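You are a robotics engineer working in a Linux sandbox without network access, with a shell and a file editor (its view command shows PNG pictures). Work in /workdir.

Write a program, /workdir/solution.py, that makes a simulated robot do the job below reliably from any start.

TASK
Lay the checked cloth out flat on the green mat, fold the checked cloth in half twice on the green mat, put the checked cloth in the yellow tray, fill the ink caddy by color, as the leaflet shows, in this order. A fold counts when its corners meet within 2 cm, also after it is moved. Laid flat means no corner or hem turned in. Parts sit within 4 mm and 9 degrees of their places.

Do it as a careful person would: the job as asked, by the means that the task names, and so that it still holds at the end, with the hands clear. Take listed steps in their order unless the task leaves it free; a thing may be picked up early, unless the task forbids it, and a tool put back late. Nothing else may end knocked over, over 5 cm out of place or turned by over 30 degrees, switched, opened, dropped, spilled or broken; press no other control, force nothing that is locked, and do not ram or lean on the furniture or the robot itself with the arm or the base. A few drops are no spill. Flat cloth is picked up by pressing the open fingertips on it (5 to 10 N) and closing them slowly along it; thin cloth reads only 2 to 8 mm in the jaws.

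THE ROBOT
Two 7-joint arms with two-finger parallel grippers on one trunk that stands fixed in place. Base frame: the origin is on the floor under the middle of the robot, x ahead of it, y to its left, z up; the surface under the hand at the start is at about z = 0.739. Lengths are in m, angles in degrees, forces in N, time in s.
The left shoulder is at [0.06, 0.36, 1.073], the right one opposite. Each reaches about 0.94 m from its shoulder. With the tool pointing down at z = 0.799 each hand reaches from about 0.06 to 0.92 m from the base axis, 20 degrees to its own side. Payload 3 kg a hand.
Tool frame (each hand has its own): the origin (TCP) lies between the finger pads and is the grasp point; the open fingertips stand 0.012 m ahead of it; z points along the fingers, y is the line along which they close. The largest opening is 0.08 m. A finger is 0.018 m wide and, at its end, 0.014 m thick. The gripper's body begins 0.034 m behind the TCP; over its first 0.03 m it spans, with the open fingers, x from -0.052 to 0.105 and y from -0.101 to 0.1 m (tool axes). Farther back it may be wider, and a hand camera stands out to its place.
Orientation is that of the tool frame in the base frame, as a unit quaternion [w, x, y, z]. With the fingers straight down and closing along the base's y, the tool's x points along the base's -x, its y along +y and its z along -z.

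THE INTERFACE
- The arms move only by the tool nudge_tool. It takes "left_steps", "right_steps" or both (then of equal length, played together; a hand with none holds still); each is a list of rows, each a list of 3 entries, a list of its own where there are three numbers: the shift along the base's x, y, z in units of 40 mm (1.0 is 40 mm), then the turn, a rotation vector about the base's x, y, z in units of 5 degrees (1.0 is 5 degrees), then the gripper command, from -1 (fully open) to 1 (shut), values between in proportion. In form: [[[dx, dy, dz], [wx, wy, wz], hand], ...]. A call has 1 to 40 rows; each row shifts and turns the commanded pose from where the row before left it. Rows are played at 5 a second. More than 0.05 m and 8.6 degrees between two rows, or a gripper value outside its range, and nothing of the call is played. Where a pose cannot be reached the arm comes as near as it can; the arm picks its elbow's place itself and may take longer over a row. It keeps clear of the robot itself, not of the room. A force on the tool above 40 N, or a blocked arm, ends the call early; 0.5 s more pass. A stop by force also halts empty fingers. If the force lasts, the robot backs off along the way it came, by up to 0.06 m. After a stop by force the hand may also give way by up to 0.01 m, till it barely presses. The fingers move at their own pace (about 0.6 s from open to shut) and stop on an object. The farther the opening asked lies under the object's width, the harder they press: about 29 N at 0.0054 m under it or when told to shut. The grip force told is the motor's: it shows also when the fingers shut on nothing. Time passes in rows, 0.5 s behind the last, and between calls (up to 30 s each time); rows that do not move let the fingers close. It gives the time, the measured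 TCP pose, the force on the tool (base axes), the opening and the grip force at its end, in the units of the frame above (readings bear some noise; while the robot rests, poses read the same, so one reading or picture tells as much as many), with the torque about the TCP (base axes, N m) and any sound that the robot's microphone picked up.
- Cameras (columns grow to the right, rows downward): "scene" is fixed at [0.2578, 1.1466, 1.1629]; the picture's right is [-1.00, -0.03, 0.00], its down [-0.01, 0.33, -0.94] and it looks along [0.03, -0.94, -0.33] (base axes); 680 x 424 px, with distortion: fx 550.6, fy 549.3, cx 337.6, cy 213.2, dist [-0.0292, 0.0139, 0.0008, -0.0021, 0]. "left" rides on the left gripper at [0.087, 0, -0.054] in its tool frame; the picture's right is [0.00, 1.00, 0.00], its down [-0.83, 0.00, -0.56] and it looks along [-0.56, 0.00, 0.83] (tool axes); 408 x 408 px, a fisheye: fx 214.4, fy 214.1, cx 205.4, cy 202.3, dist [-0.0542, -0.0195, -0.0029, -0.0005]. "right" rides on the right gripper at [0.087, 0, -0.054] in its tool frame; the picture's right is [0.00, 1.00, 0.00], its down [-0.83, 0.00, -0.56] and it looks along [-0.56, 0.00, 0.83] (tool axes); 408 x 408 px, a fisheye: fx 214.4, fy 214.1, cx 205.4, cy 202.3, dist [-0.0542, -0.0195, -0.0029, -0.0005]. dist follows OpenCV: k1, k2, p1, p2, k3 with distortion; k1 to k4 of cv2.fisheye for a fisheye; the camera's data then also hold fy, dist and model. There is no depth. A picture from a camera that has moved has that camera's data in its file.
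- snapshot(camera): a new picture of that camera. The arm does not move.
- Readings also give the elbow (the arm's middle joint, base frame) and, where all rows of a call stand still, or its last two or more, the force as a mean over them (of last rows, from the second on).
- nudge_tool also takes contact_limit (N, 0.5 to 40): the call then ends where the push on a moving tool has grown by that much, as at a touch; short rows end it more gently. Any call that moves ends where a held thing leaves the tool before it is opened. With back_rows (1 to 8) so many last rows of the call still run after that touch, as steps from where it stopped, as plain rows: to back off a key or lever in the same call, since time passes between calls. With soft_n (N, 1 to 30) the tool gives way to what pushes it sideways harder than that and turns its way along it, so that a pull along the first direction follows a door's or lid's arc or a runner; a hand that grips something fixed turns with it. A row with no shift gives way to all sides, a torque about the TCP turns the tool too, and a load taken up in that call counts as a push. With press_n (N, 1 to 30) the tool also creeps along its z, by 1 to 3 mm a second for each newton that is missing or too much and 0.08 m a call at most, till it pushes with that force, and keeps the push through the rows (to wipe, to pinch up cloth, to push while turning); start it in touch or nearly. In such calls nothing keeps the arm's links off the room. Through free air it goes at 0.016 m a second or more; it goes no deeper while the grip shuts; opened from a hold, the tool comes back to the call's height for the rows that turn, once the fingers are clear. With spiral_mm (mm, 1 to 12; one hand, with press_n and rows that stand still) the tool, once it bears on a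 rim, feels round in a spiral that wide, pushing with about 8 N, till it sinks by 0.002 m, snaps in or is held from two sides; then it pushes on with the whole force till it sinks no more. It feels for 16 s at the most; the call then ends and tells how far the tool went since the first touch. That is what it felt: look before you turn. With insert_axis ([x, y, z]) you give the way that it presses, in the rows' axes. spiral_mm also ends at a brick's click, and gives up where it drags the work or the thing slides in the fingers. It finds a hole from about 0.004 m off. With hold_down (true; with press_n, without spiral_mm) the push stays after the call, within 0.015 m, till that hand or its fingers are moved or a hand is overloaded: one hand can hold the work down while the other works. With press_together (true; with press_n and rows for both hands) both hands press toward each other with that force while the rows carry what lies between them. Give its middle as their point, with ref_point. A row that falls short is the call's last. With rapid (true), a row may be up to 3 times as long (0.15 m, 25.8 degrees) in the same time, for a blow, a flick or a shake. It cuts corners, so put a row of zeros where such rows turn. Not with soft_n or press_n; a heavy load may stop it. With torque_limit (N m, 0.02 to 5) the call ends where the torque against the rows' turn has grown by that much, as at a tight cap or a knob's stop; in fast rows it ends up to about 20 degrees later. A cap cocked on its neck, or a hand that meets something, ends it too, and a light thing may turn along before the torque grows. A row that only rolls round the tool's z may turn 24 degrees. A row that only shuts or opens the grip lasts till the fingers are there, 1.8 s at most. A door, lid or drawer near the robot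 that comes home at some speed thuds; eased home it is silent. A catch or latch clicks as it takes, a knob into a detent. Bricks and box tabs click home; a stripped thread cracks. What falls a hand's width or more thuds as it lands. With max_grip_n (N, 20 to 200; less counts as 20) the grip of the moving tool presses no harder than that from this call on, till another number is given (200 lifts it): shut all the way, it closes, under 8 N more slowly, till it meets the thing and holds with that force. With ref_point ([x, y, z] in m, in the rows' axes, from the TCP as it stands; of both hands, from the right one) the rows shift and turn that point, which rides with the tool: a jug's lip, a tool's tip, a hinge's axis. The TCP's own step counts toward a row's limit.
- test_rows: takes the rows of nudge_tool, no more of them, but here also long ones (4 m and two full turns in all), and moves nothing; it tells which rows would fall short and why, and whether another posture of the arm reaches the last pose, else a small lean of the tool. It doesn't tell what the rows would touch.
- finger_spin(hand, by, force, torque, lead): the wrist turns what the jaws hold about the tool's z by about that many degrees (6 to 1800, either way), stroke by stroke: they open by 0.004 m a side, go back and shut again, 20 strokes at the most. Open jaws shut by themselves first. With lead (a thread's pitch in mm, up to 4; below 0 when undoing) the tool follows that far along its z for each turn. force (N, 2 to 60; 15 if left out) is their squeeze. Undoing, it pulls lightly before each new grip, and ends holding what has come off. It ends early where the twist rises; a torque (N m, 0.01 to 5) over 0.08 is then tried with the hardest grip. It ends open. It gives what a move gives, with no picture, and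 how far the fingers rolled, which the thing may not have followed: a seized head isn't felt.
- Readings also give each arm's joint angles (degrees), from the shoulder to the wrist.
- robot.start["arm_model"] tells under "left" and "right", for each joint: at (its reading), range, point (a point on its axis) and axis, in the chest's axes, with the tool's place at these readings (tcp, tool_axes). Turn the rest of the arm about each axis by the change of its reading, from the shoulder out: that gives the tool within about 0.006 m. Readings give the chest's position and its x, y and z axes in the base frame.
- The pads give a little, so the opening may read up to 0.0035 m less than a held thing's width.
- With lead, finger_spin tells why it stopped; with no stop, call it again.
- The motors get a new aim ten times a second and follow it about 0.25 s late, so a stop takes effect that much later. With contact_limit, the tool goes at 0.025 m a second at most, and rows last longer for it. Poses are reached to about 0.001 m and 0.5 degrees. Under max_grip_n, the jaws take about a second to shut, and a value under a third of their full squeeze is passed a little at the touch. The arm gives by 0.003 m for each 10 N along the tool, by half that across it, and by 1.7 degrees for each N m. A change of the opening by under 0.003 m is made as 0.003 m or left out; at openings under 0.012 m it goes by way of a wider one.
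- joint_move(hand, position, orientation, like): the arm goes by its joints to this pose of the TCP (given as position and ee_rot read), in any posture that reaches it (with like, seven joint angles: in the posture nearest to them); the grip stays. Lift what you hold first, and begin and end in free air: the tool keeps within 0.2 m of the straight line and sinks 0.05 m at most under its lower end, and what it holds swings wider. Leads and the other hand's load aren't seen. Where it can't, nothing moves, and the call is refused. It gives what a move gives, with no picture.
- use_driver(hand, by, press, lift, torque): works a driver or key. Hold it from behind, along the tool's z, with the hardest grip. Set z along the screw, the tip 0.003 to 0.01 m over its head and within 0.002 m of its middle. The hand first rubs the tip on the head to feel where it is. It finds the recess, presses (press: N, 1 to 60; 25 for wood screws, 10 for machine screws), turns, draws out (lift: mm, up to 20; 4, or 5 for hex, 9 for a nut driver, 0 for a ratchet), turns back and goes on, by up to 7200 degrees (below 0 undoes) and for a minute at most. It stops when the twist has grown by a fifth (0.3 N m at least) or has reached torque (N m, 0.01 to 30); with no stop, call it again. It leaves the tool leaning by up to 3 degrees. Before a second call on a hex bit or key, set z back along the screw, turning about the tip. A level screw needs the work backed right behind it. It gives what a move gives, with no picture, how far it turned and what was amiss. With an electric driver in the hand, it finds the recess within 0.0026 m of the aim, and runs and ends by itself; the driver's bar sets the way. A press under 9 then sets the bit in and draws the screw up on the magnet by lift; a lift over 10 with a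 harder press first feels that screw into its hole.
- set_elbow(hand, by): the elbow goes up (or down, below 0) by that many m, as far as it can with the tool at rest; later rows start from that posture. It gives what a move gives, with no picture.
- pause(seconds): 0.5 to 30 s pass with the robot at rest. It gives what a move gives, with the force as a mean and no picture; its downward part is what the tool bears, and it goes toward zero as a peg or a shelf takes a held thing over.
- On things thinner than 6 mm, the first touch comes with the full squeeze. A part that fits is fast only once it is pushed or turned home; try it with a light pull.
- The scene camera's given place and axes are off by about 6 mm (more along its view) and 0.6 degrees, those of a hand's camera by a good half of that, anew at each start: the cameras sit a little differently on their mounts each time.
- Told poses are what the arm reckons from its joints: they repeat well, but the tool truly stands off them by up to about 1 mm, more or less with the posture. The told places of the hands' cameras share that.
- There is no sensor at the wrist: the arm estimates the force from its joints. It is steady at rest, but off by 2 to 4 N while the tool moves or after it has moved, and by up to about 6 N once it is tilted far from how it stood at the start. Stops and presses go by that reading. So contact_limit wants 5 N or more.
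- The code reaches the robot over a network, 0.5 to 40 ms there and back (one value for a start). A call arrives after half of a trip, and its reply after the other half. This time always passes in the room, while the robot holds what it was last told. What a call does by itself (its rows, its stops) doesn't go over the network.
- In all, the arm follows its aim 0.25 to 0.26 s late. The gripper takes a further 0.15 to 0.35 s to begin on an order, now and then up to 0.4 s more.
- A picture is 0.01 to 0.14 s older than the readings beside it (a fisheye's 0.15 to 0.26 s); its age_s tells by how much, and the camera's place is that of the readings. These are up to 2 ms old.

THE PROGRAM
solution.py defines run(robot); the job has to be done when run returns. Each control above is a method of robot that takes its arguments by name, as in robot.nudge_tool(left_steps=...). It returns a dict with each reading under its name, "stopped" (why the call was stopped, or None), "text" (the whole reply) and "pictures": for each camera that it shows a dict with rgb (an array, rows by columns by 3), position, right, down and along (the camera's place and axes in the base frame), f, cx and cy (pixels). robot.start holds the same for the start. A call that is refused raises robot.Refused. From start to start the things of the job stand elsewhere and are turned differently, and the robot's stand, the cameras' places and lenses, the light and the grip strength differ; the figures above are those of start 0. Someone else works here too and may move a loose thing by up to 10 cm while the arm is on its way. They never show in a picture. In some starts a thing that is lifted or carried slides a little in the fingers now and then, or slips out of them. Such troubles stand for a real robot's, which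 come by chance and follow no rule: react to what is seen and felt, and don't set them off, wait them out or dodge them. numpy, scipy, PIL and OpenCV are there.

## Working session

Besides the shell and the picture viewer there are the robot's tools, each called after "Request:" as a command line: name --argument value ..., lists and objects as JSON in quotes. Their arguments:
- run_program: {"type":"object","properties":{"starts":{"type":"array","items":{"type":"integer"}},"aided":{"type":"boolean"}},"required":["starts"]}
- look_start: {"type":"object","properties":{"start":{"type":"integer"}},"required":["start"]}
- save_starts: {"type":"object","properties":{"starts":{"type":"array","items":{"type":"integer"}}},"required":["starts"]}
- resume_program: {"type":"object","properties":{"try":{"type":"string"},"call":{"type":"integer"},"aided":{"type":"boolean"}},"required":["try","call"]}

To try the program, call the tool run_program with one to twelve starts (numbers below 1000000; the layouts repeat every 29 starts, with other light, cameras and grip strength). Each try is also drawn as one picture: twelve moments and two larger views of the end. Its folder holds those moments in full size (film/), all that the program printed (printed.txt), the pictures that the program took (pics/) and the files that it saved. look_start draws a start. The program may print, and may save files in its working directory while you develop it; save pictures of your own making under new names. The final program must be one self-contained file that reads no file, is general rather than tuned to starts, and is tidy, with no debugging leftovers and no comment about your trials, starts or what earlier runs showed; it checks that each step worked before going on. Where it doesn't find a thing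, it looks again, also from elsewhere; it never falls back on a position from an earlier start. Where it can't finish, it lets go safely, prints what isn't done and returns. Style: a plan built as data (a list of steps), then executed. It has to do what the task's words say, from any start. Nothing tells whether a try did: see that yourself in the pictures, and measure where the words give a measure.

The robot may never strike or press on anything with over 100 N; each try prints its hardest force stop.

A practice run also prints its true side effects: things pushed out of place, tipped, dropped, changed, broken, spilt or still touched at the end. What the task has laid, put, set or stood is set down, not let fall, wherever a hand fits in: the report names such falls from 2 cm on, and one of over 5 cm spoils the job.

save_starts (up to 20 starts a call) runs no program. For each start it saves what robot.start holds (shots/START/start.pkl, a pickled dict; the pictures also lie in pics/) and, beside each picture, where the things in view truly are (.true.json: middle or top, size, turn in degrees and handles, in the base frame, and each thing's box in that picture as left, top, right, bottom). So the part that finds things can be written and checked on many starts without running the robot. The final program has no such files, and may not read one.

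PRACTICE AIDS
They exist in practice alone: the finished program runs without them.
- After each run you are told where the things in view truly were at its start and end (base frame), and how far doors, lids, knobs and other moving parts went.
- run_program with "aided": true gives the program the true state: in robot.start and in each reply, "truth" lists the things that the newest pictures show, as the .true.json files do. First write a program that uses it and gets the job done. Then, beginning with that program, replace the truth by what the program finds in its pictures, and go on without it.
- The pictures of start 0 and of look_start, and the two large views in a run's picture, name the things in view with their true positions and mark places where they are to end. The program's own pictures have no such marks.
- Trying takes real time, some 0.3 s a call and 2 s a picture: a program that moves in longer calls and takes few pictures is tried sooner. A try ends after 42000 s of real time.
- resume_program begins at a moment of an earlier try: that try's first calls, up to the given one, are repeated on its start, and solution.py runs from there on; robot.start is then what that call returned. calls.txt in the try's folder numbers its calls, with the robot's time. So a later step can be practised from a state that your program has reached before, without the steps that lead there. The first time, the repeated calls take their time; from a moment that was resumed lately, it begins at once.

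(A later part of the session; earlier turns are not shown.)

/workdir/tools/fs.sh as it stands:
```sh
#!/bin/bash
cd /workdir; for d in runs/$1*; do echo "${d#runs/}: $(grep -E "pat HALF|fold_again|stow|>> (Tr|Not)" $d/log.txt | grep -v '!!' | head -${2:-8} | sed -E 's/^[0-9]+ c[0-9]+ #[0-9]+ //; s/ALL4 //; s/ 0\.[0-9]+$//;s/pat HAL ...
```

Request:
run_program --starts '[203,204,205,206,208,210,211,212,213,221,225,227]' --aided true

```text
start 203: the program ran to its end; ended at 608 s after 369 calls; force stops 0; side effects: none; picture: runs/173_start203/film.png
truly, at the start (base frame, m): checked cloth middle [0.328, 0.424, 0.734], its own corners [[0.221, 0.569, 0.667], [0.217, 0.268, 0.691], [0.48, 0.283, 0.742], [0.459, 0.585, 0.74]], 89% lying open; green mat top [0.433, 0.11, 0.741], turned -91.0 degrees; yellow tray top [0.581, 0.479, 0.743], turned -79.0 degrees; pink ink cube middle [0.265, -0.217, 0.75], turned -97.0 degrees; pink dauber middle [0.362, -0.264, 0.765], turned -29.0 degrees; pink ink refill middle [0.402, -0.15, 0.769], turned -87.0 degrees; yellow ink cube middle [0.3, -0.275, 0.75], turned 171.0 degrees; yellow dauber middle [0.316, -0.115, 0.765], turned -15.0 degrees; yellow ink refill middle [0.414, -0.245, 0.769], turned -78.0 degrees; blue ink cube middle [0.259, -0.155, 0.75], turned 32.0 degrees; blue dauber middle [0.318, -0.182, 0.765], turned -92.0 degrees; blue ink refill middle [0.356, -0.317, 0.769], turned -41.0 degrees; oak ink caddy middle [0.526, -0.216, 0.75], turned -91.0 degrees; yellow tray middle [0.581, 0.479, 0.753], turned -79.0 degrees; ink caddy leaflet middle [0.772, -0.036, 0.872], turned -104.0 degrees
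truly, at the end (base frame, m): checked cloth middle [0.577, 0.478, 0.751], its own corners [[0.52, 0.396, 0.744], [0.516, 0.41, 0.749], [0.519, 0.406, 0.748], [0.522, 0.404, 0.746]], 22% lying open; green mat top [0.433, 0.11, 0.741], turned -91.0 degrees; yellow tray top [0.581, 0.479, 0.743], turned -79.0 degrees; pink ink cube middle [0.477, -0.158, 0.763], turned -1.0 degrees; pink dauber middle [0.531, -0.159, 0.778], turned 17.0 degrees; pink ink refill middle [0.581, -0.162, 0.782], turned -43.0 degrees; yellow ink cube middle [0.475, -0.213, 0.763], turned -1.0 degrees; yellow dauber middle [0.53, -0.215, 0.778], turned -14.0 degrees; yellow ink refill middle [0.58, -0.216, 0.782], turned -94.0 degrees; blue ink cube middle [0.474, -0.266, 0.763], turned 178.0 degrees; blue dauber middle [0.529, -0.268, 0.778], turned -48.0 degrees; blue ink refill middle [0.578, -0.27, 0.782], turned -157.0 degrees; folded blue baby t-shirt middle [0.438, 0.704, 0.768]; oak ink caddy middle [0.526, -0.214, 0.75], turned -91.0 degrees; folded blue baby t-shirt middle [0.432, 0.698, 0.749]; yellow tray middle [0.581, 0.479, 0.753], turned -79.0 degrees

start 204: the program ran to its end; ended at 670 s after 449 calls; force stops 2, the hardest at 41 N; side effects: none; picture: runs/173_start204/film.png
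truly, at the start (base frame, m): checked cloth middle [0.368, 0.484, 0.728], its own corners [[0.254, 0.632, 0.669], [0.271, 0.331, 0.674], [0.52, 0.344, 0.736], [0.497, 0.646, 0.734]], 88% lying open; green mat top [0.493, 0.154, 0.735], turned -87.0 degrees; yellow tray top [0.635, 0.49, 0.737], turned -98.0 degrees; pink ink cube middle [0.346, -0.169, 0.744], turned 147.0 degrees; pink dauber middle [0.404, -0.158, 0.759], turned 121.0 degrees; pink ink refill middle [0.468, -0.12, 0.763], turned -83.0 degrees; yellow ink cube middle [0.329, -0.251, 0.744], turned -7.0 degrees; yellow dauber middle [0.39, -0.102, 0.759], turned -155.0 degrees; yellow ink refill middle [0.459, -0.167, 0.763], turned -171.0 degrees; blue ink cube middle [0.456, -0.218, 0.744], turned 49.0 degrees; blue dauber middle [0.397, -0.261, 0.759], turned -72.0 degrees; blue ink refill middle [0.464, -0.279, 0.763], turned -136.0 degrees; yellow tray middle [0.635, 0.49, 0.747], turned -98.0 degrees; oak ink caddy middle [0.605, -0.166, 0.744], turned -87.0 degrees; ink caddy leaflet middle [0.83, 0.01, 0.866], turned -85.0 degrees; folded blue baby t-shirt middle [0.461, 0.748, 0.762]
truly, at the end (base frame, m): checked cloth middle [0.637, 0.494, 0.744], its own corners [[0.559, 0.434, 0.738], [0.558, 0.435, 0.745], [0.561, 0.43, 0.745], [0.568, 0.434, 0.74]], 27% lying open; green mat top [0.493, 0.154, 0.735], turned -87.0 degrees; yellow tray top [0.635, 0.49, 0.737], turned -98.0 degrees; pink ink cube middle [0.551, -0.115, 0.757], turned -177.0 degrees; pink dauber middle [0.606, -0.112, 0.772], turned 31.0 degrees; pink ink refill middle [0.656, -0.11, 0.776], turned -144.0 degrees; yellow ink cube middle [0.554, -0.169, 0.757], turned -177.0 degrees; yellow dauber middle [0.608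, -0.165, 0.772], turned -125.0 degrees; yellow ink refill middle [0.657, -0.164, 0.776], turned -111.0 degrees; blue ink cube middle [0.556, -0.222, 0.757], turned 93.0 degrees; blue dauber middle [0.611, -0.22, 0.772], turned -26.0 degrees; blue ink refill middle [0.66, -0.218, 0.776], turned 178.0 degrees; folded blue baby t-shirt middle [0.461, 0.748, 0.762]; folded blue baby t-shirt middle [0.456, 0.741, 0.743]; oak ink caddy middle [0.604, -0.166, 0.744], turned -87.0 degrees; yellow tray middle [0.635, 0.49, 0.747], turned -98.0 degrees
Trouble: the blue dauber is no longer where it was
Trouble: a hand met something on its way
Trouble: the yellow cube is not in the fingers as it should be

start 205: the program ran to its end; ended at 609 s after 378 calls; force stops 0; side effects: none; picture: runs/173_start205/film.png
truly, at the start (base frame, m): checked cloth middle [0.51, 0.307, 0.736], its own corners [[0.386, 0.465, 0.695], [0.42, 0.168, 0.667], [0.654, 0.159, 0.744], [0.639, 0.458, 0.761]], 86% lying open; green mat top [0.653, 0.005, 0.743], turned -84.0 degrees; yellow tray top [0.749, 0.385, 0.745], turned -82.0 degrees; pink ink cube middle [0.603, -0.451, 0.751], turned 2.0 degrees; pink dauber middle [0.613, -0.398, 0.767], turned -86.0 degrees; pink ink refill middle [0.542, -0.25, 0.771], turned 33.0 degrees; yellow ink cube middle [0.527, -0.401, 0.751], turned -85.0 degrees; yellow dauber middle [0.556, -0.332, 0.767], turned 116.0 degrees; yellow ink refill middle [0.657, -0.344, 0.771], turned 4.0 degrees; blue ink cube middle [0.61, -0.257, 0.751], turned 98.0 degrees; blue dauber middle [0.659, -0.257, 0.767], turned -86.0 degrees; blue ink refill middle [0.683, -0.408, 0.771], turned -60.0 degrees; yellow tray middle [0.749,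 0.385, 0.755], turned -82.0 degrees; oak ink caddy middle [0.786, -0.307, 0.752], turned -84.0 degrees; folded blue baby t-shirt middle [0.584, 0.595, 0.769]; folded blue baby t-shirt middle [0.579, 0.588, 0.75]
truly, at the end (base frame, m): checked cloth middle [0.751, 0.387, 0.751], its own corners [[0.689, 0.308, 0.746], [0.686, 0.313, 0.753], [0.691, 0.308, 0.752], [0.702, 0.31, 0.747]], 28% lying open; green mat top [0.653, 0.005, 0.743], turned -84.0 degrees; yellow tray top [0.749, 0.385, 0.745], turned -82.0 degrees; pink ink cube middle [0.732, -0.249, 0.764], turned 3.0 degrees; pink dauber middle [0.787, -0.246, 0.78], turned -90.0 degrees; pink ink refill middle [0.837, -0.242, 0.784], turned 90.0 degrees; yellow ink cube middle [0.736, -0.302, 0.764], turned -86.0 degrees; yellow dauber middle [0.791, -0.299, 0.78], turned 69.0 degrees; yellow ink refill middle [0.841, -0.295, 0.784], turned 62.0 degrees; blue ink cube middle [0.74, -0.356, 0.764], turned 94.0 degrees; blue dauber middle [0.795, -0.352, 0.78], turned -86.0 degrees; blue ink refill middle [0.845, -0.349, 0.784], turned -61.0 degrees; folded blue baby t-shirt middle [0.584, 0.595, 0.769]; folded blue baby t-shirt middle [0.579, 0.588, 0.75]
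Trouble: the pink dauber is no longer where it was

start 206: the program ran to its end; ended at 614 s after 389 calls; force stops 0; side effects: none; picture: runs/173_start206/film.png
truly, at the start (base frame, m): checked cloth middle [0.618, 0.273, 0.731], its own corners [[0.529, 0.449, 0.682], [0.5, 0.151, 0.663], [0.731, 0.099, 0.741], [0.784, 0.397, 0.738]], 86% lying open; green mat top [0.689, -0.094, 0.739], turned -97.0 degrees; yellow tray top [0.88, 0.222, 0.741], turned -109.0 degrees; pink ink cube middle [0.485, -0.4, 0.747], turned -158.0 degrees; pink dauber middle [0.611, -0.484, 0.763], turned 113.0 degrees; pink ink refill middle [0.617, -0.405, 0.767], turned 163.0 degrees; yellow ink cube middle [0.472, -0.463, 0.747], turned 125.0 degrees; yellow dauber middle [0.621, -0.361, 0.763], turned 176.0 degrees; yellow ink refill middle [0.545, -0.464, 0.767], turned 87.0 degrees; blue ink cube middle [0.533, -0.348, 0.747], turned -96.0 degrees; blue dauber middle [0.569, -0.409, 0.763], turned -173.0 degrees; blue ink refill middle [0.641, -0.309, 0.767], turned 3.0 degrees; oak ink caddy middle [0.749, -0.428, 0.748], turned -97.0 degrees
truly, at the end (base frame, m): checked cloth middle [0.881, 0.225, 0.749], its own corners [[0.788, 0.186, 0.742], [0.796, 0.19, 0.747], [0.793, 0.181, 0.744], [0.797, 0.193, 0.744]], 23% lying open; green mat top [0.689, -0.094, 0.739], turned -97.0 degrees; yellow tray top [0.88, 0.222, 0.741], turned -109.0 degrees; pink ink cube middle [0.704, -0.368, 0.76], turned -97.0 degrees; pink dauber middle [0.76, -0.375, 0.776], turned 113.0 degrees; pink ink refill middle [0.809, -0.381, 0.78], turned 103.0 degrees; yellow ink cube middle [0.697, -0.422, 0.76], turned 83.0 degrees; yellow dauber middle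 [0.754, -0.429, 0.776], turned -139.0 degrees; yellow ink refill middle [0.803, -0.433, 0.78], turned 56.0 degrees; blue ink cube middle [0.692, -0.476, 0.76], turned -97.0 degrees; blue dauber middle [0.747, -0.482, 0.776], turned -173.0 degrees; blue ink refill middle [0.795, -0.487, 0.78], turned 62.0 degrees

start 208: the program ran to its end; ended at 884 s after 539 calls; force stops 0; side effects: none; picture: runs/173_start208/film.png
truly, at the start (base frame, m): checked cloth middle [0.365, 0.325, 0.732], its own corners [[0.281, 0.491, 0.668], [0.256, 0.192, 0.665], [0.488, 0.16, 0.743], [0.519, 0.461, 0.741]], 83% lying open; green mat top [0.449, -0.013, 0.742], turned -96.0 degrees; yellow tray top [0.659, 0.288, 0.744], turned -105.0 degrees; pink ink cube middle [0.335, -0.282, 0.75], turned 35.0 degrees; pink dauber middle [0.379, -0.371, 0.766], turned 0.0 degrees; pink ink refill middle [0.405, -0.255, 0.77], turned 51.0 degrees; yellow ink cube middle [0.23, -0.397, 0.75], turned 109.0 degrees; yellow dauber middle [0.276, -0.313, 0.766], turned -92.0 degrees; yellow ink refill middle [0.304, -0.402, 0.77], turned 77.0 degrees; blue ink cube middle [0.276, -0.242, 0.75], turned -88.0 degrees; blue dauber middle [0.33, -0.348, 0.766], turned 88.0 degrees; blue ink refill middle [0.223, -0.264, 0.77], turned -114.0 degrees; ink caddy leaflet middle [0.771, -0.235, 0.873], turned -90.0 degrees; oak ink caddy middle [0.512, -0.346, 0.751], turned -96.0 degrees; yellow tray middle [0.659, 0.288, 0.754], turned -105.0 degrees
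truly, at the end (base frame, m): checked cloth middle [0.664, 0.292, 0.751], its own corners [[0.586, 0.242, 0.745], [0.579, 0.244, 0.752], [0.582, 0.24, 0.751], [0.59, 0.238, 0.746]], 27% lying open; green mat top [0.449, -0.013, 0.742], turned -96.0 degrees; yellow tray top [0.659, 0.288, 0.744], turned -105.0 degrees; pink ink cube middle [0.48, -0.279, 0.763], turned 170.0 degrees; pink dauber middle [0.534, -0.289, 0.779], turned -125.0 degrees; pink ink refill middle [0.583, -0.296, 0.783], turned 48.0 degrees; yellow ink cube middle [0.47, -0.331, 0.763], turned 170.0 degrees; yellow dauber middle [0.525, -0.341, 0.779], turned -147.0 degrees; yellow ink refill middle [0.574, -0.35, 0.783], turned 117.0 degrees; blue ink cube middle [0.462, -0.384, 0.763], turned 170.0 degrees; blue dauber middle [0.516, -0.394, 0.779], turned -63.0 degrees; blue ink refill middle [0.565, -0.403, 0.783], turned -171.0 degrees; oak ink caddy middle [0.52, -0.34, 0.751], turned -100.0 degrees; folded blue baby t-shirt middle [0.505, 0.579, 0.769]; folded blue baby t-shirt middle [0.499, 0.573, 0.749]; yellow tray middle [0.659, 0.288, 0.754], turned -105.0 degrees
Trouble: the yellow dauber is no longer where it was

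start 210: the program ran to its end; ended at 590 s after 359 calls; force stops 0; side effects: none; picture: runs/173_start210/film.png
truly, at the start (base frame, m): checked cloth middle [0.627, 0.322, 0.735], its own corners [[0.534, 0.498, 0.689], [0.515, 0.198, 0.665], [0.743, 0.151, 0.744], [0.79, 0.45, 0.742]], 86% lying open; green mat top [0.715, -0.021, 0.743], turned -94.0 degrees; yellow tray top [0.883, 0.296, 0.745], turned -95.0 degrees; pink ink cube middle [0.62, -0.446, 0.752], turned -3.0 degrees; pink dauber middle [0.556, -0.293, 0.767], turned -155.0 degrees; pink ink refill middle [0.558, -0.361, 0.771], turned -154.0 degrees; yellow ink cube middle [0.538, -0.417, 0.752], turned -50.0 degrees; yellow dauber middle [0.646, -0.24, 0.767], turned 27.0 degrees; yellow ink refill middle [0.625, -0.372, 0.771], turned -96.0 degrees; blue ink cube middle [0.67, -0.396, 0.752], turned -172.0 degrees; blue dauber middle [0.661, -0.32, 0.767], turned 61.0 degrees; blue ink refill middle [0.673, -0.448, 0.771], turned -91.0 degrees; yellow tray middle [0.883, 0.296, 0.755], turned -95.0 degrees
truly, at the end (base frame, m): checked cloth middle [0.885, 0.301, 0.753], its own corners [[0.809, 0.239, 0.746], [0.804, 0.245, 0.752], [0.806, 0.239, 0.752], [0.817, 0.243, 0.748]], 25% lying open; green mat top [0.715, -0.021, 0.743], turned -94.0 degrees; yellow tray top [0.883, 0.296, 0.745], turned -95.0 degrees; pink ink cube middle [0.743, -0.295, 0.765], turned -5.0 degrees; pink dauber middle [0.798, -0.3, 0.78], turned -158.0 degrees; pink ink refill middle [0.848, -0.305, 0.784], turned -171.0 degrees; yellow ink cube middle [0.739, -0.347, 0.765], turned -5.0 degrees; yellow dauber middle [0.793, -0.353, 0.78], turned 70.0 degrees; yellow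 ink refill middle [0.843, -0.357, 0.784], turned -69.0 degrees; blue ink cube middle [0.734, -0.402, 0.765], turned 175.0 degrees; blue dauber middle [0.788, -0.406, 0.78], turned 59.0 degrees; blue ink refill middle [0.837, -0.411, 0.784], turned -46.0 degrees

start 211: the program ran to its end; ended at 757 s after 479 calls; force stops 0; side effects: none; picture: runs/173_start211/film.png
truly, at the start (base frame, m): checked cloth middle [0.363, 0.378, 0.737], its own corners [[0.259, 0.538, 0.681], [0.272, 0.236, 0.667], [0.502, 0.226, 0.747], [0.503, 0.529, 0.745]], 84% lying open; green mat top [0.494, 0.043, 0.746], turned -88.0 degrees; yellow tray top [0.642, 0.406, 0.748], turned -98.0 degrees; pink ink cube middle [0.347, -0.26, 0.755], turned -90.0 degrees; pink dauber middle [0.471, -0.352, 0.77], turned -20.0 degrees; pink ink refill middle [0.468, -0.221, 0.774], turned -158.0 degrees; yellow ink cube middle [0.337, -0.377, 0.755], turned -72.0 degrees; yellow dauber middle [0.403, -0.217, 0.77], turned -149.0 degrees; yellow ink refill middle [0.386, -0.36, 0.774], turned -98.0 degrees; blue ink cube middle [0.346, -0.193, 0.755], turned -11.0 degrees; blue dauber middle [0.47, -0.271, 0.77], turned -74.0 degrees; blue ink refill middle [0.56, -0.392, 0.774], turned -82.0 degrees; oak ink caddy middle [0.603, -0.278, 0.755], turned -88.0 degrees; ink caddy leaflet middle [0.85, -0.051, 0.877], turned -99.0 degrees; yellow tray middle [0.642, 0.406, 0.758], turned -98.0 degrees
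truly, at the end (base frame, m): checked cloth middle [0.645, 0.409, 0.756], its own corners [[0.565, 0.351, 0.749], [0.565, 0.351, 0.756], [0.568, 0.345, 0.755], [0.574, 0.354, 0.751]], 26% lying open; green mat top [0.494, 0.043, 0.746], turned -88.0 degrees; yellow tray top [0.642, 0.406, 0.748], turned -98.0 degrees; pink ink cube middle [0.557, -0.224, 0.768], turned -180.0 degrees; pink dauber middle [0.612, -0.224, 0.783], turned -21.0 degrees; pink ink refill middle [0.662, -0.223, 0.787], turned -114.0 degrees; yellow ink cube middle [0.558, -0.28, 0.768], turned 91.0 degrees; yellow dauber middle [0.613, -0.277, 0.783], turned -105.0 degrees; yellow ink refill middle [0.663, -0.277, 0.787], turned -98.0 degrees; blue ink cube middle [0.559, -0.333, 0.768], turned -89.0 degrees; blue dauber middle [0.613, -0.331, 0.783], turned -76.0 degrees; blue ink refill middle [0.663, -0.331, 0.787], turned -158.0 degrees; folded blue baby t-shirt middle [0.467, 0.636, 0.773]; folded blue baby t-shirt middle [0.462, 0.63, 0.754]; oak ink caddy middle [0.608, -0.278, 0.755], turned -89.0 degrees; yellow tray middle [0.642, 0.406, 0.758], turned -98.0 degrees
Trouble: the pink cube is not in the fingers as it should be
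Trouble: the pink cube slipped from the fingers

start 212: the program ran to its end; ended at 655 s after 403 calls; force stops 0; side effects: none; picture: runs/173_start212/film.png
truly, at the start (base frame, m): checked cloth middle [0.47, 0.434, 0.748], its own corners [[0.359, 0.582, 0.684], [0.361, 0.284, 0.698], [0.622, 0.301, 0.751], [0.596, 0.592, 0.78]], 84% lying open; green mat top [0.583, 0.126, 0.75], turned -89.0 degrees; yellow tray top [0.675, 0.472, 0.752], turned -92.0 degrees; pink ink cube middle [0.425, -0.186, 0.758], turned -110.0 degrees; pink dauber middle [0.496, -0.255, 0.774], turned -93.0 degrees; pink ink refill middle [0.486, -0.195, 0.778], turned -4.0 degrees; yellow ink cube middle [0.438, -0.265, 0.758], turned 161.0 degrees; yellow dauber middle [0.559, -0.132, 0.774], turned -91.0 degrees; yellow ink refill middle [0.503, -0.094, 0.778], turned 106.0 degrees; blue ink cube middle [0.435, -0.12, 0.758], turned 167.0 degrees; blue dauber middle [0.567, -0.188, 0.774], turned 41.0 degrees; blue ink refill middle [0.551, -0.246, 0.778], turned -86.0 degrees; oak ink caddy middle [0.683, -0.198, 0.759], turned -89.0 degrees; ink caddy leaflet middle [0.921, 0.01, 0.88], turned -100.0 degrees; yellow tray middle [0.675, 0.472, 0.762], turned -92.0 degrees
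truly, at the end (base frame, m): checked cloth middle [0.67, 0.475, 0.761], its own corners [[0.597, 0.406, 0.753], [0.596, 0.421, 0.76], [0.597, 0.412, 0.759], [0.603, 0.413, 0.755]], 23% lying open; green mat top [0.583, 0.126, 0.75], turned -89.0 degrees; yellow tray top [0.675, 0.472, 0.752], turned -92.0 degrees; pink ink cube middle [0.632, -0.153, 0.771], turned 180.0 degrees; pink dauber middle [0.688, -0.153, 0.787], turned -94.0 degrees; pink ink refill middle [0.738, -0.152, 0.791], turned 25.0 degrees; yellow ink cube middle [0.633, -0.206, 0.771], turned -180.0 degrees; yellow dauber middle [0.687, -0.206, 0.787], turned -137.0 degrees; yellow ink refill middle [0.739, -0.206, 0.791], turned 166.0 degrees; blue ink cube middle [0.633, -0.26, 0.771], turned 180.0 degrees; blue dauber middle [0.688, -0.26, 0.787], turned 72.0 degrees; blue ink refill middle [0.738, -0.26, 0.791], turned -117.0 degrees; folded blue baby t-shirt middle [0.573, 0.72, 0.776]; folded blue baby t-shirt middle [0.567, 0.714, 0.757]; yellow tray middle [0.675, 0.472, 0.762], turned -92.0 degrees; oak ink caddy middle [0.684, -0.206, 0.759], turned -90.0 degrees

start 213: the program ran to its end; ended at 644 s after 405 calls; force stops 0; side effects: none; picture: runs/173_start213/film.png
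truly, at the start (base frame, m): checked cloth middle [0.359, 0.494, 0.74], its own corners [[0.254, 0.656, 0.688], [0.271, 0.356, 0.664], [0.497, 0.34, 0.751], [0.5, 0.643, 0.749]], 84% lying open; green mat top [0.503, 0.151, 0.75], turned -86.0 degrees; yellow tray top [0.648, 0.495, 0.752], turned -95.0 degrees; pink ink cube middle [0.348, -0.173, 0.758], turned 76.0 degrees; pink dauber middle [0.486, -0.238, 0.774], turned -99.0 degrees; pink ink refill middle [0.493, -0.184, 0.778], turned -78.0 degrees; yellow ink cube middle [0.368, -0.25, 0.758], turned -133.0 degrees; yellow dauber middle [0.421, -0.089, 0.774], turned 131.0 degrees; yellow ink refill middle [0.409, -0.186, 0.778], turned -143.0 degrees; blue ink cube middle [0.36, -0.088, 0.758], turned -47.0 degrees; blue dauber middle [0.486, -0.133, 0.774], turned -53.0 degrees; blue ink refill middle [0.404, -0.142, 0.778], turned -93.0 degrees; oak ink caddy middle [0.623, -0.166, 0.759], turned -86.0 degrees; yellow tray middle [0.648, 0.495, 0.762], turned -95.0 degrees; folded blue baby t-shirt middle [0.456, 0.744, 0.777]; ink caddy leaflet middle [0.842, 0.033, 0.881], turned -80.0 degrees
truly, at the end (base frame, m): checked cloth middle [0.653, 0.494, 0.76], its own corners [[0.574, 0.431, 0.753], [0.578, 0.443, 0.758], [0.578, 0.439, 0.756], [0.582, 0.435, 0.755]], 23% lying open; green mat top [0.503, 0.151, 0.75], turned -86.0 degrees; yellow tray top [0.648, 0.495, 0.752], turned -95.0 degrees; pink ink cube middle [0.568, -0.115, 0.771], turned 93.0 degrees; pink dauber middle [0.622, -0.11, 0.787], turned -113.0 degrees; pink ink refill middle [0.672, -0.107, 0.791], turned 147.0 degrees; yellow ink cube middle [0.572, -0.168, 0.771], turned 94.0 degrees; yellow dauber middle [0.628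, -0.164, 0.787], turned 131.0 degrees; yellow ink refill middle [0.677, -0.161, 0.791], turned -144.0 degrees; blue ink cube middle [0.576, -0.222, 0.771], turned -86.0 degrees; blue dauber middle [0.631, -0.218, 0.787], turned 36.0 degrees; blue ink refill middle [0.68, -0.215, 0.791], turned -12.0 degrees; folded blue baby t-shirt middle [0.456, 0.744, 0.777]; folded blue baby t-shirt middle [0.451, 0.737, 0.757]; oak ink caddy middle [0.623, -0.165, 0.759], turned -86.0 degrees; yellow tray middle [0.648, 0.495, 0.762], turned -95.0 degrees
Trouble: the fingers met something beside the pink dauber

start 221: the program ran to its end; ended at 615 s after 370 calls; force stops 0; side effects: none; picture: runs/173_start221/film.png
truly, at the start (base frame, m): checked cloth middle [0.402, 0.341, 0.739], its own corners [[0.304, 0.513, 0.691], [0.287, 0.213, 0.673], [0.525, 0.173, 0.747], [0.561, 0.474, 0.745]], 86% lying open; green mat top [0.49, -0.018, 0.746], turned -94.0 degrees; yellow tray top [0.739, 0.285, 0.748], turned -105.0 degrees; pink ink cube middle [0.317, -0.32, 0.755], turned -167.0 degrees; pink dauber middle [0.365, -0.232, 0.77], turned 2.0 degrees; pink ink refill middle [0.343, -0.429, 0.774], turned 74.0 degrees; yellow ink cube middle [0.448, -0.288, 0.755], turned -172.0 degrees; yellow dauber middle [0.381, -0.31, 0.77], turned -135.0 degrees; yellow ink refill middle [0.448, -0.377, 0.774], turned -102.0 degrees; blue ink cube middle [0.3, -0.253, 0.755], turned -158.0 degrees; blue dauber middle [0.395, -0.398, 0.77], turned 164.0 degrees; blue ink refill middle [0.512, -0.458, 0.774], turned 164.0 degrees; oak ink caddy middle [0.565, -0.349, 0.755], turned -94.0 degrees; yellow tray middle [0.739, 0.285, 0.758], turned -105.0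 degrees; ink caddy leaflet middle [0.804, -0.226, 0.877], turned -87.0 degrees
truly, at the end (base frame, m): checked cloth middle [0.741, 0.289, 0.757], its own corners [[0.653, 0.239, 0.749], [0.656, 0.249, 0.756], [0.654, 0.246, 0.754], [0.659, 0.244, 0.751]], 24% lying open; green mat top [0.49, -0.018, 0.746], turned -94.0 degrees; yellow tray top [0.739, 0.285, 0.748], turned -105.0 degrees; pink ink cube middle [0.517, -0.292, 0.768], turned -4.0 degrees; pink dauber middle [0.572, -0.296, 0.783], turned 3.0 degrees; pink ink refill middle [0.622, -0.298, 0.787], turned -81.0 degrees; yellow ink cube middle [0.514, -0.345, 0.768], turned 176.0 degrees; yellow dauber middle [0.568, -0.348, 0.783], turned -90.0 degrees; yellow ink refill middle [0.618, -0.353, 0.787], turned -132.0 degrees; blue ink cube middle [0.511, -0.4, 0.768], turned -3.0 degrees; blue dauber middle [0.566, -0.403, 0.783], turned 164.0 degrees; blue ink refill middle [0.615, -0.407, 0.787], turned 74.0 degrees; folded blue baby t-shirt middle [0.525, 0.575, 0.773]; oak ink caddy middle [0.565, -0.349, 0.755], turned -94.0 degrees; folded blue baby t-shirt middle [0.519, 0.57, 0.754]

start 225: the program ran to its end; ended at 878 s after 596 calls; force stops 0; side effects: none; picture: runs/173_start225/film.png
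truly, at the start (base frame, m): checked cloth middle [0.555, 0.382, 0.74], its own corners [[0.46, 0.546, 0.683], [0.44, 0.245, 0.683], [0.686, 0.223, 0.746], [0.701, 0.505, 0.785]], 84% lying open; green mat top [0.638, -0.007, 0.747], turned -94.0 degrees; yellow tray top [0.858, 0.319, 0.749], turned -96.0 degrees; pink ink cube middle [0.549, -0.447, 0.755], turned -91.0 degrees; pink dauber middle [0.523, -0.394, 0.771], turned -88.0 degrees; pink ink refill middle [0.522, -0.336, 0.775], turned 89.0 degrees; yellow ink cube middle [0.47, -0.362, 0.755], turned -87.0 degrees; yellow dauber middle [0.472, -0.306, 0.771], turned 57.0 degrees; yellow ink refill middle [0.589, -0.343, 0.775], turned 35.0 degrees; blue ink cube middle [0.468, -0.233, 0.755], turned 143.0 degrees; blue dauber middle [0.531, -0.281, 0.771], turned 110.0 degrees; blue ink refill middle [0.58, -0.226, 0.775], turned -64.0 degrees; oak ink caddy middle [0.711, -0.338, 0.756], turned -94.0 degrees; yellow tray middle [0.858, 0.319, 0.759], turned -96.0 degrees
truly, at the end (base frame, m): checked cloth middle [0.857, 0.321, 0.758], its own corners [[0.785, 0.252, 0.75], [0.779, 0.263, 0.755], [0.781, 0.254, 0.755], [0.791, 0.258, 0.752]], 26% lying open; green mat top [0.638, -0.007, 0.747], turned -94.0 degrees; yellow tray top [0.858, 0.319, 0.749], turned -96.0 degrees; pink ink cube middle [0.663, -0.28, 0.768], turned -94.0 degrees; yellow ink cube middle [0.659, -0.334, 0.768], turned -95.0 degrees; yellow dauber middle [0.715, -0.337, 0.784], turned 14.0 degrees; yellow ink refill middle [0.764, -0.342, 0.788], turned -11.0 degrees; blue ink cube middle [0.655, -0.389, 0.768], turned 86.0 degrees; blue dauber middle [0.71, -0.392, 0.784], turned 132.0 degrees; blue ink refill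 middle [0.759, -0.396, 0.788], turned -67.0 degrees; folded blue baby t-shirt middle [0.677, 0.586, 0.773]; folded blue baby t-shirt middle [0.671, 0.58, 0.754]; oak ink caddy middle [0.71, -0.338, 0.756], turned -94.0 degrees
Trouble: the blue refill is not in the fingers as it should be
Trouble: the blue dauber is not in the fingers as it should be
Trouble: the yellow dauber is no longer where it was
Trouble: the yellow dauber slipped from the fingers
Trouble: the blue cube is not in the fingers as it should be

start 227: the program ran to its end; ended at 634 s after 412 calls; force stops 0; side effects: none; picture: runs/173_start227/film.png
truly, at the start (base frame, m): checked cloth middle [0.474, 0.545, 0.732], its own corners [[0.362, 0.702, 0.679], [0.363, 0.402, 0.676], [0.615, 0.395, 0.736], [0.613, 0.676, 0.775]], 86% lying open; green mat top [0.578, 0.161, 0.737], turned -90.0 degrees; yellow tray top [0.745, 0.515, 0.739], turned -67.0 degrees; pink ink cube middle [0.438, -0.167, 0.745], turned 47.0 degrees; pink dauber middle [0.504, -0.212, 0.761], turned -37.0 degrees; pink ink refill middle [0.557, -0.242, 0.765], turned -138.0 degrees; yellow ink cube middle [0.428, -0.227, 0.745], turned -90.0 degrees; yellow dauber middle [0.471, -0.086, 0.761], turned -54.0 degrees; yellow ink refill middle [0.442, -0.27, 0.765], turned -177.0 degrees; blue ink cube middle [0.412, -0.095, 0.745], turned 92.0 degrees; blue dauber middle [0.528, -0.151, 0.761], turned 28.0 degrees; blue ink refill middle [0.49, -0.262, 0.765], turned 158.0 degrees; oak ink caddy middle [0.673, -0.164, 0.746], turned -90.0 degrees; ink caddy leaflet middle [0.892, -0.029, 0.868], turned -94.0 degrees; yellow tray middle [0.745, 0.515, 0.749], turned -67.0 degrees; folded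 blue baby t-shirt middle [0.578, 0.756, 0.764]
truly, at the end (base frame, m): checked cloth middle [0.745, 0.521, 0.746], its own corners [[0.71, 0.428, 0.74], [0.705, 0.429, 0.746], [0.712, 0.426, 0.745], [0.715, 0.433, 0.741]], 27% lying open; green mat top [0.578, 0.161, 0.737], turned -90.0 degrees; yellow tray top [0.745, 0.515, 0.739], turned -67.0 degrees; pink ink cube middle [0.619, -0.11, 0.758], turned 90.0 degrees; pink dauber middle [0.673, -0.11, 0.774], turned -47.0 degrees; pink ink refill middle [0.724, -0.11, 0.778], turned -135.0 degrees; yellow ink cube middle [0.62, -0.166, 0.758], turned -90.0 degrees; yellow dauber middle [0.674, -0.164, 0.774], turned -99.0 degrees; yellow ink refill middle [0.724, -0.164, 0.778], turned -117.0 degrees; blue ink cube middle [0.62, -0.218, 0.758], turned 90.0 degrees; blue dauber middle [0.674, -0.218, 0.774], turned 28.0 degrees; blue ink refill middle [0.724, -0.218, 0.778], turned 143.0 degrees; folded blue baby t-shirt middle [0.578, 0.756, 0.764]; folded blue baby t-shirt middle [0.573, 0.75, 0.744]; oak ink caddy middle [0.67, -0.165, 0.746], turned -90.0 degrees
Trouble: the pink cube is no longer where it was
```

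```bash
cd /workdir; tools/fs.sh 173; tail -n 4 runs/173_start203/log.txt | cut -c1-300
```

```text
173_start203: H (4,5,-2 -5,-7,-2) top 8|Q 12 (3,-1,-2 4,-2,-4 9,-6,-6) top 19|T 15 (2,-4,-1 5,-7,-3 1,-15,-5) top 28
173_start204: H (10,1,-2 -1,-2,-1) top 13|Q 10 (3,1,-1 -5,6,-5 -3,-4,-7) top 26|T 11 (4,-5,0 10,0,-5 1,-1,-7) top 27|>> Trouble: the blue dauber is no longer where it was|>> Trouble: a hand met something on its way|>> Trouble: the yellow cube is not in the fingers as it should be
173_start205: H (11,1,-2 -1,-2,-1) top 14|Q 14 (5,3,-1 3,13,-6 4,1,-7) top 30|T 17 (4,-6,-1 15,-5,-6 2,-5,-7) top 28|>> Trouble: the pink dauber is no longer where it was
173_start206: H (7,8,-2 -5,-2,0) top 7|Q 13 (8,0,-3 -5,-4,-4 4,-11,-6) top 24|T 13 (0,-9,-3 0,3,-3 -6,-6,-5) top 24
173_start208: H (10,3,-2 1,-1,-2) top 13|Q 12 (4,3,0 3,8,-4 4,-4,-6) top 27|T 14 (4,-3,-1 12,-3,-6 7,0,-7) top 27|>> Trouble: the yellow dauber is no longer where it was
173_start210: H (10,5,-2 0,-3,-2) top 12|Q 12 (5,3,1 -2,11,-4 3,1,-6) top 22|T 14 (3,-6,0 13,-1,-4 6,-6,-6) top 26
173_start211: H (8,6,-2 1,0,-2) top 10|Q 13 (4,4,-1 -8,6,-5 -3,-2,-7) top 24|T 12 (4,-6,-1 8,4,-5 0,0,-7) top 25|>> Trouble: the pink cube is not in the fingers as it should be|>> Trouble: the pink cube slipped from the fingers
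173_start212: H (7,7,-1 -5,-3,0) top 8|Q 13 (7,0,-2 4,2,-5 11,-5,-6) top 21|T 17 (1,-9,-1 7,-8,-5 2,-15,-7) top 27
173_start213: H (7,4,-2 -3,-3,-1) top 7|Q 13 (3,0,-2 6,3,-4 11,-6,-6) top 23|T 14 (0,-4,-2 5,-8,-3 -3,-12,-5) top 24|>> Trouble: the fingers met something beside the pink dauber
173_start221: H (8,6,-2 -4,-1,-1) top 11|Q 11 (3,-2,-2 2,1,-5 6,-6,-7) top 24|T 13 (-1,-3,-2 4,-4,-5 0,-10,-7) top 27
173_start225: H (8,6,-1 2,3,0) top 12|Q 12 (7,3,-1 0,11,-5 7,2,-6) top 31|T 13 (3,-9,0 12,-4,-3 7,-10,-5) top 30|>> Trouble: the blue refill is not in the fingers as it should be|>> Trouble: the blue dauber is not in the fingers as it should be|>> Trouble: the yellow dauber is no longer where it was|>> Trouble: the yellow dauber slipped from the fingers|>> Trouble: the blue cube is not in the fingers as it should be
173_start227: H (9,4,-1 -1,-1,-1) top 13|Q 10 (4,4,-1 -4,6,-5 0,-3,-6) top 24|T 12 (5,-5,-1 11,0,-5 4,-3,-6) top 24|>> Trouble: the pink cube is no longer where it was
    seated yellow cube True 1.18 cad 0.42
    seated pink cube True 0.40 cad 0.42
>> Done: fill the ink caddy by colour
>> Done: take the hands clear
```

```bash
cd /workdir && cat tools/build.sh && tools/build.sh && wc solution.py && python3 -m pyflakes solution.py; ls runs | tail -15
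```

```text
#!/bin/bash
# build.sh [extra files appended]
cd /workdir; cat src/*.py "$@" > solution.py; cat src/*.py > tools/sol.py
if [ $# -gt 0 ]; then echo 'run = quiet(run)' >> solution.py; fi
python3 -m py_compile solution.py
  2170  12294 110110 solution.py
172_start207
172_start33
172_start91
173_start203
173_start204
173_start205
173_start206
173_start208
173_start210
173_start211
173_start212
173_start213
173_start221
173_start225
173_start227
python3.13: No module named pyflakes
```

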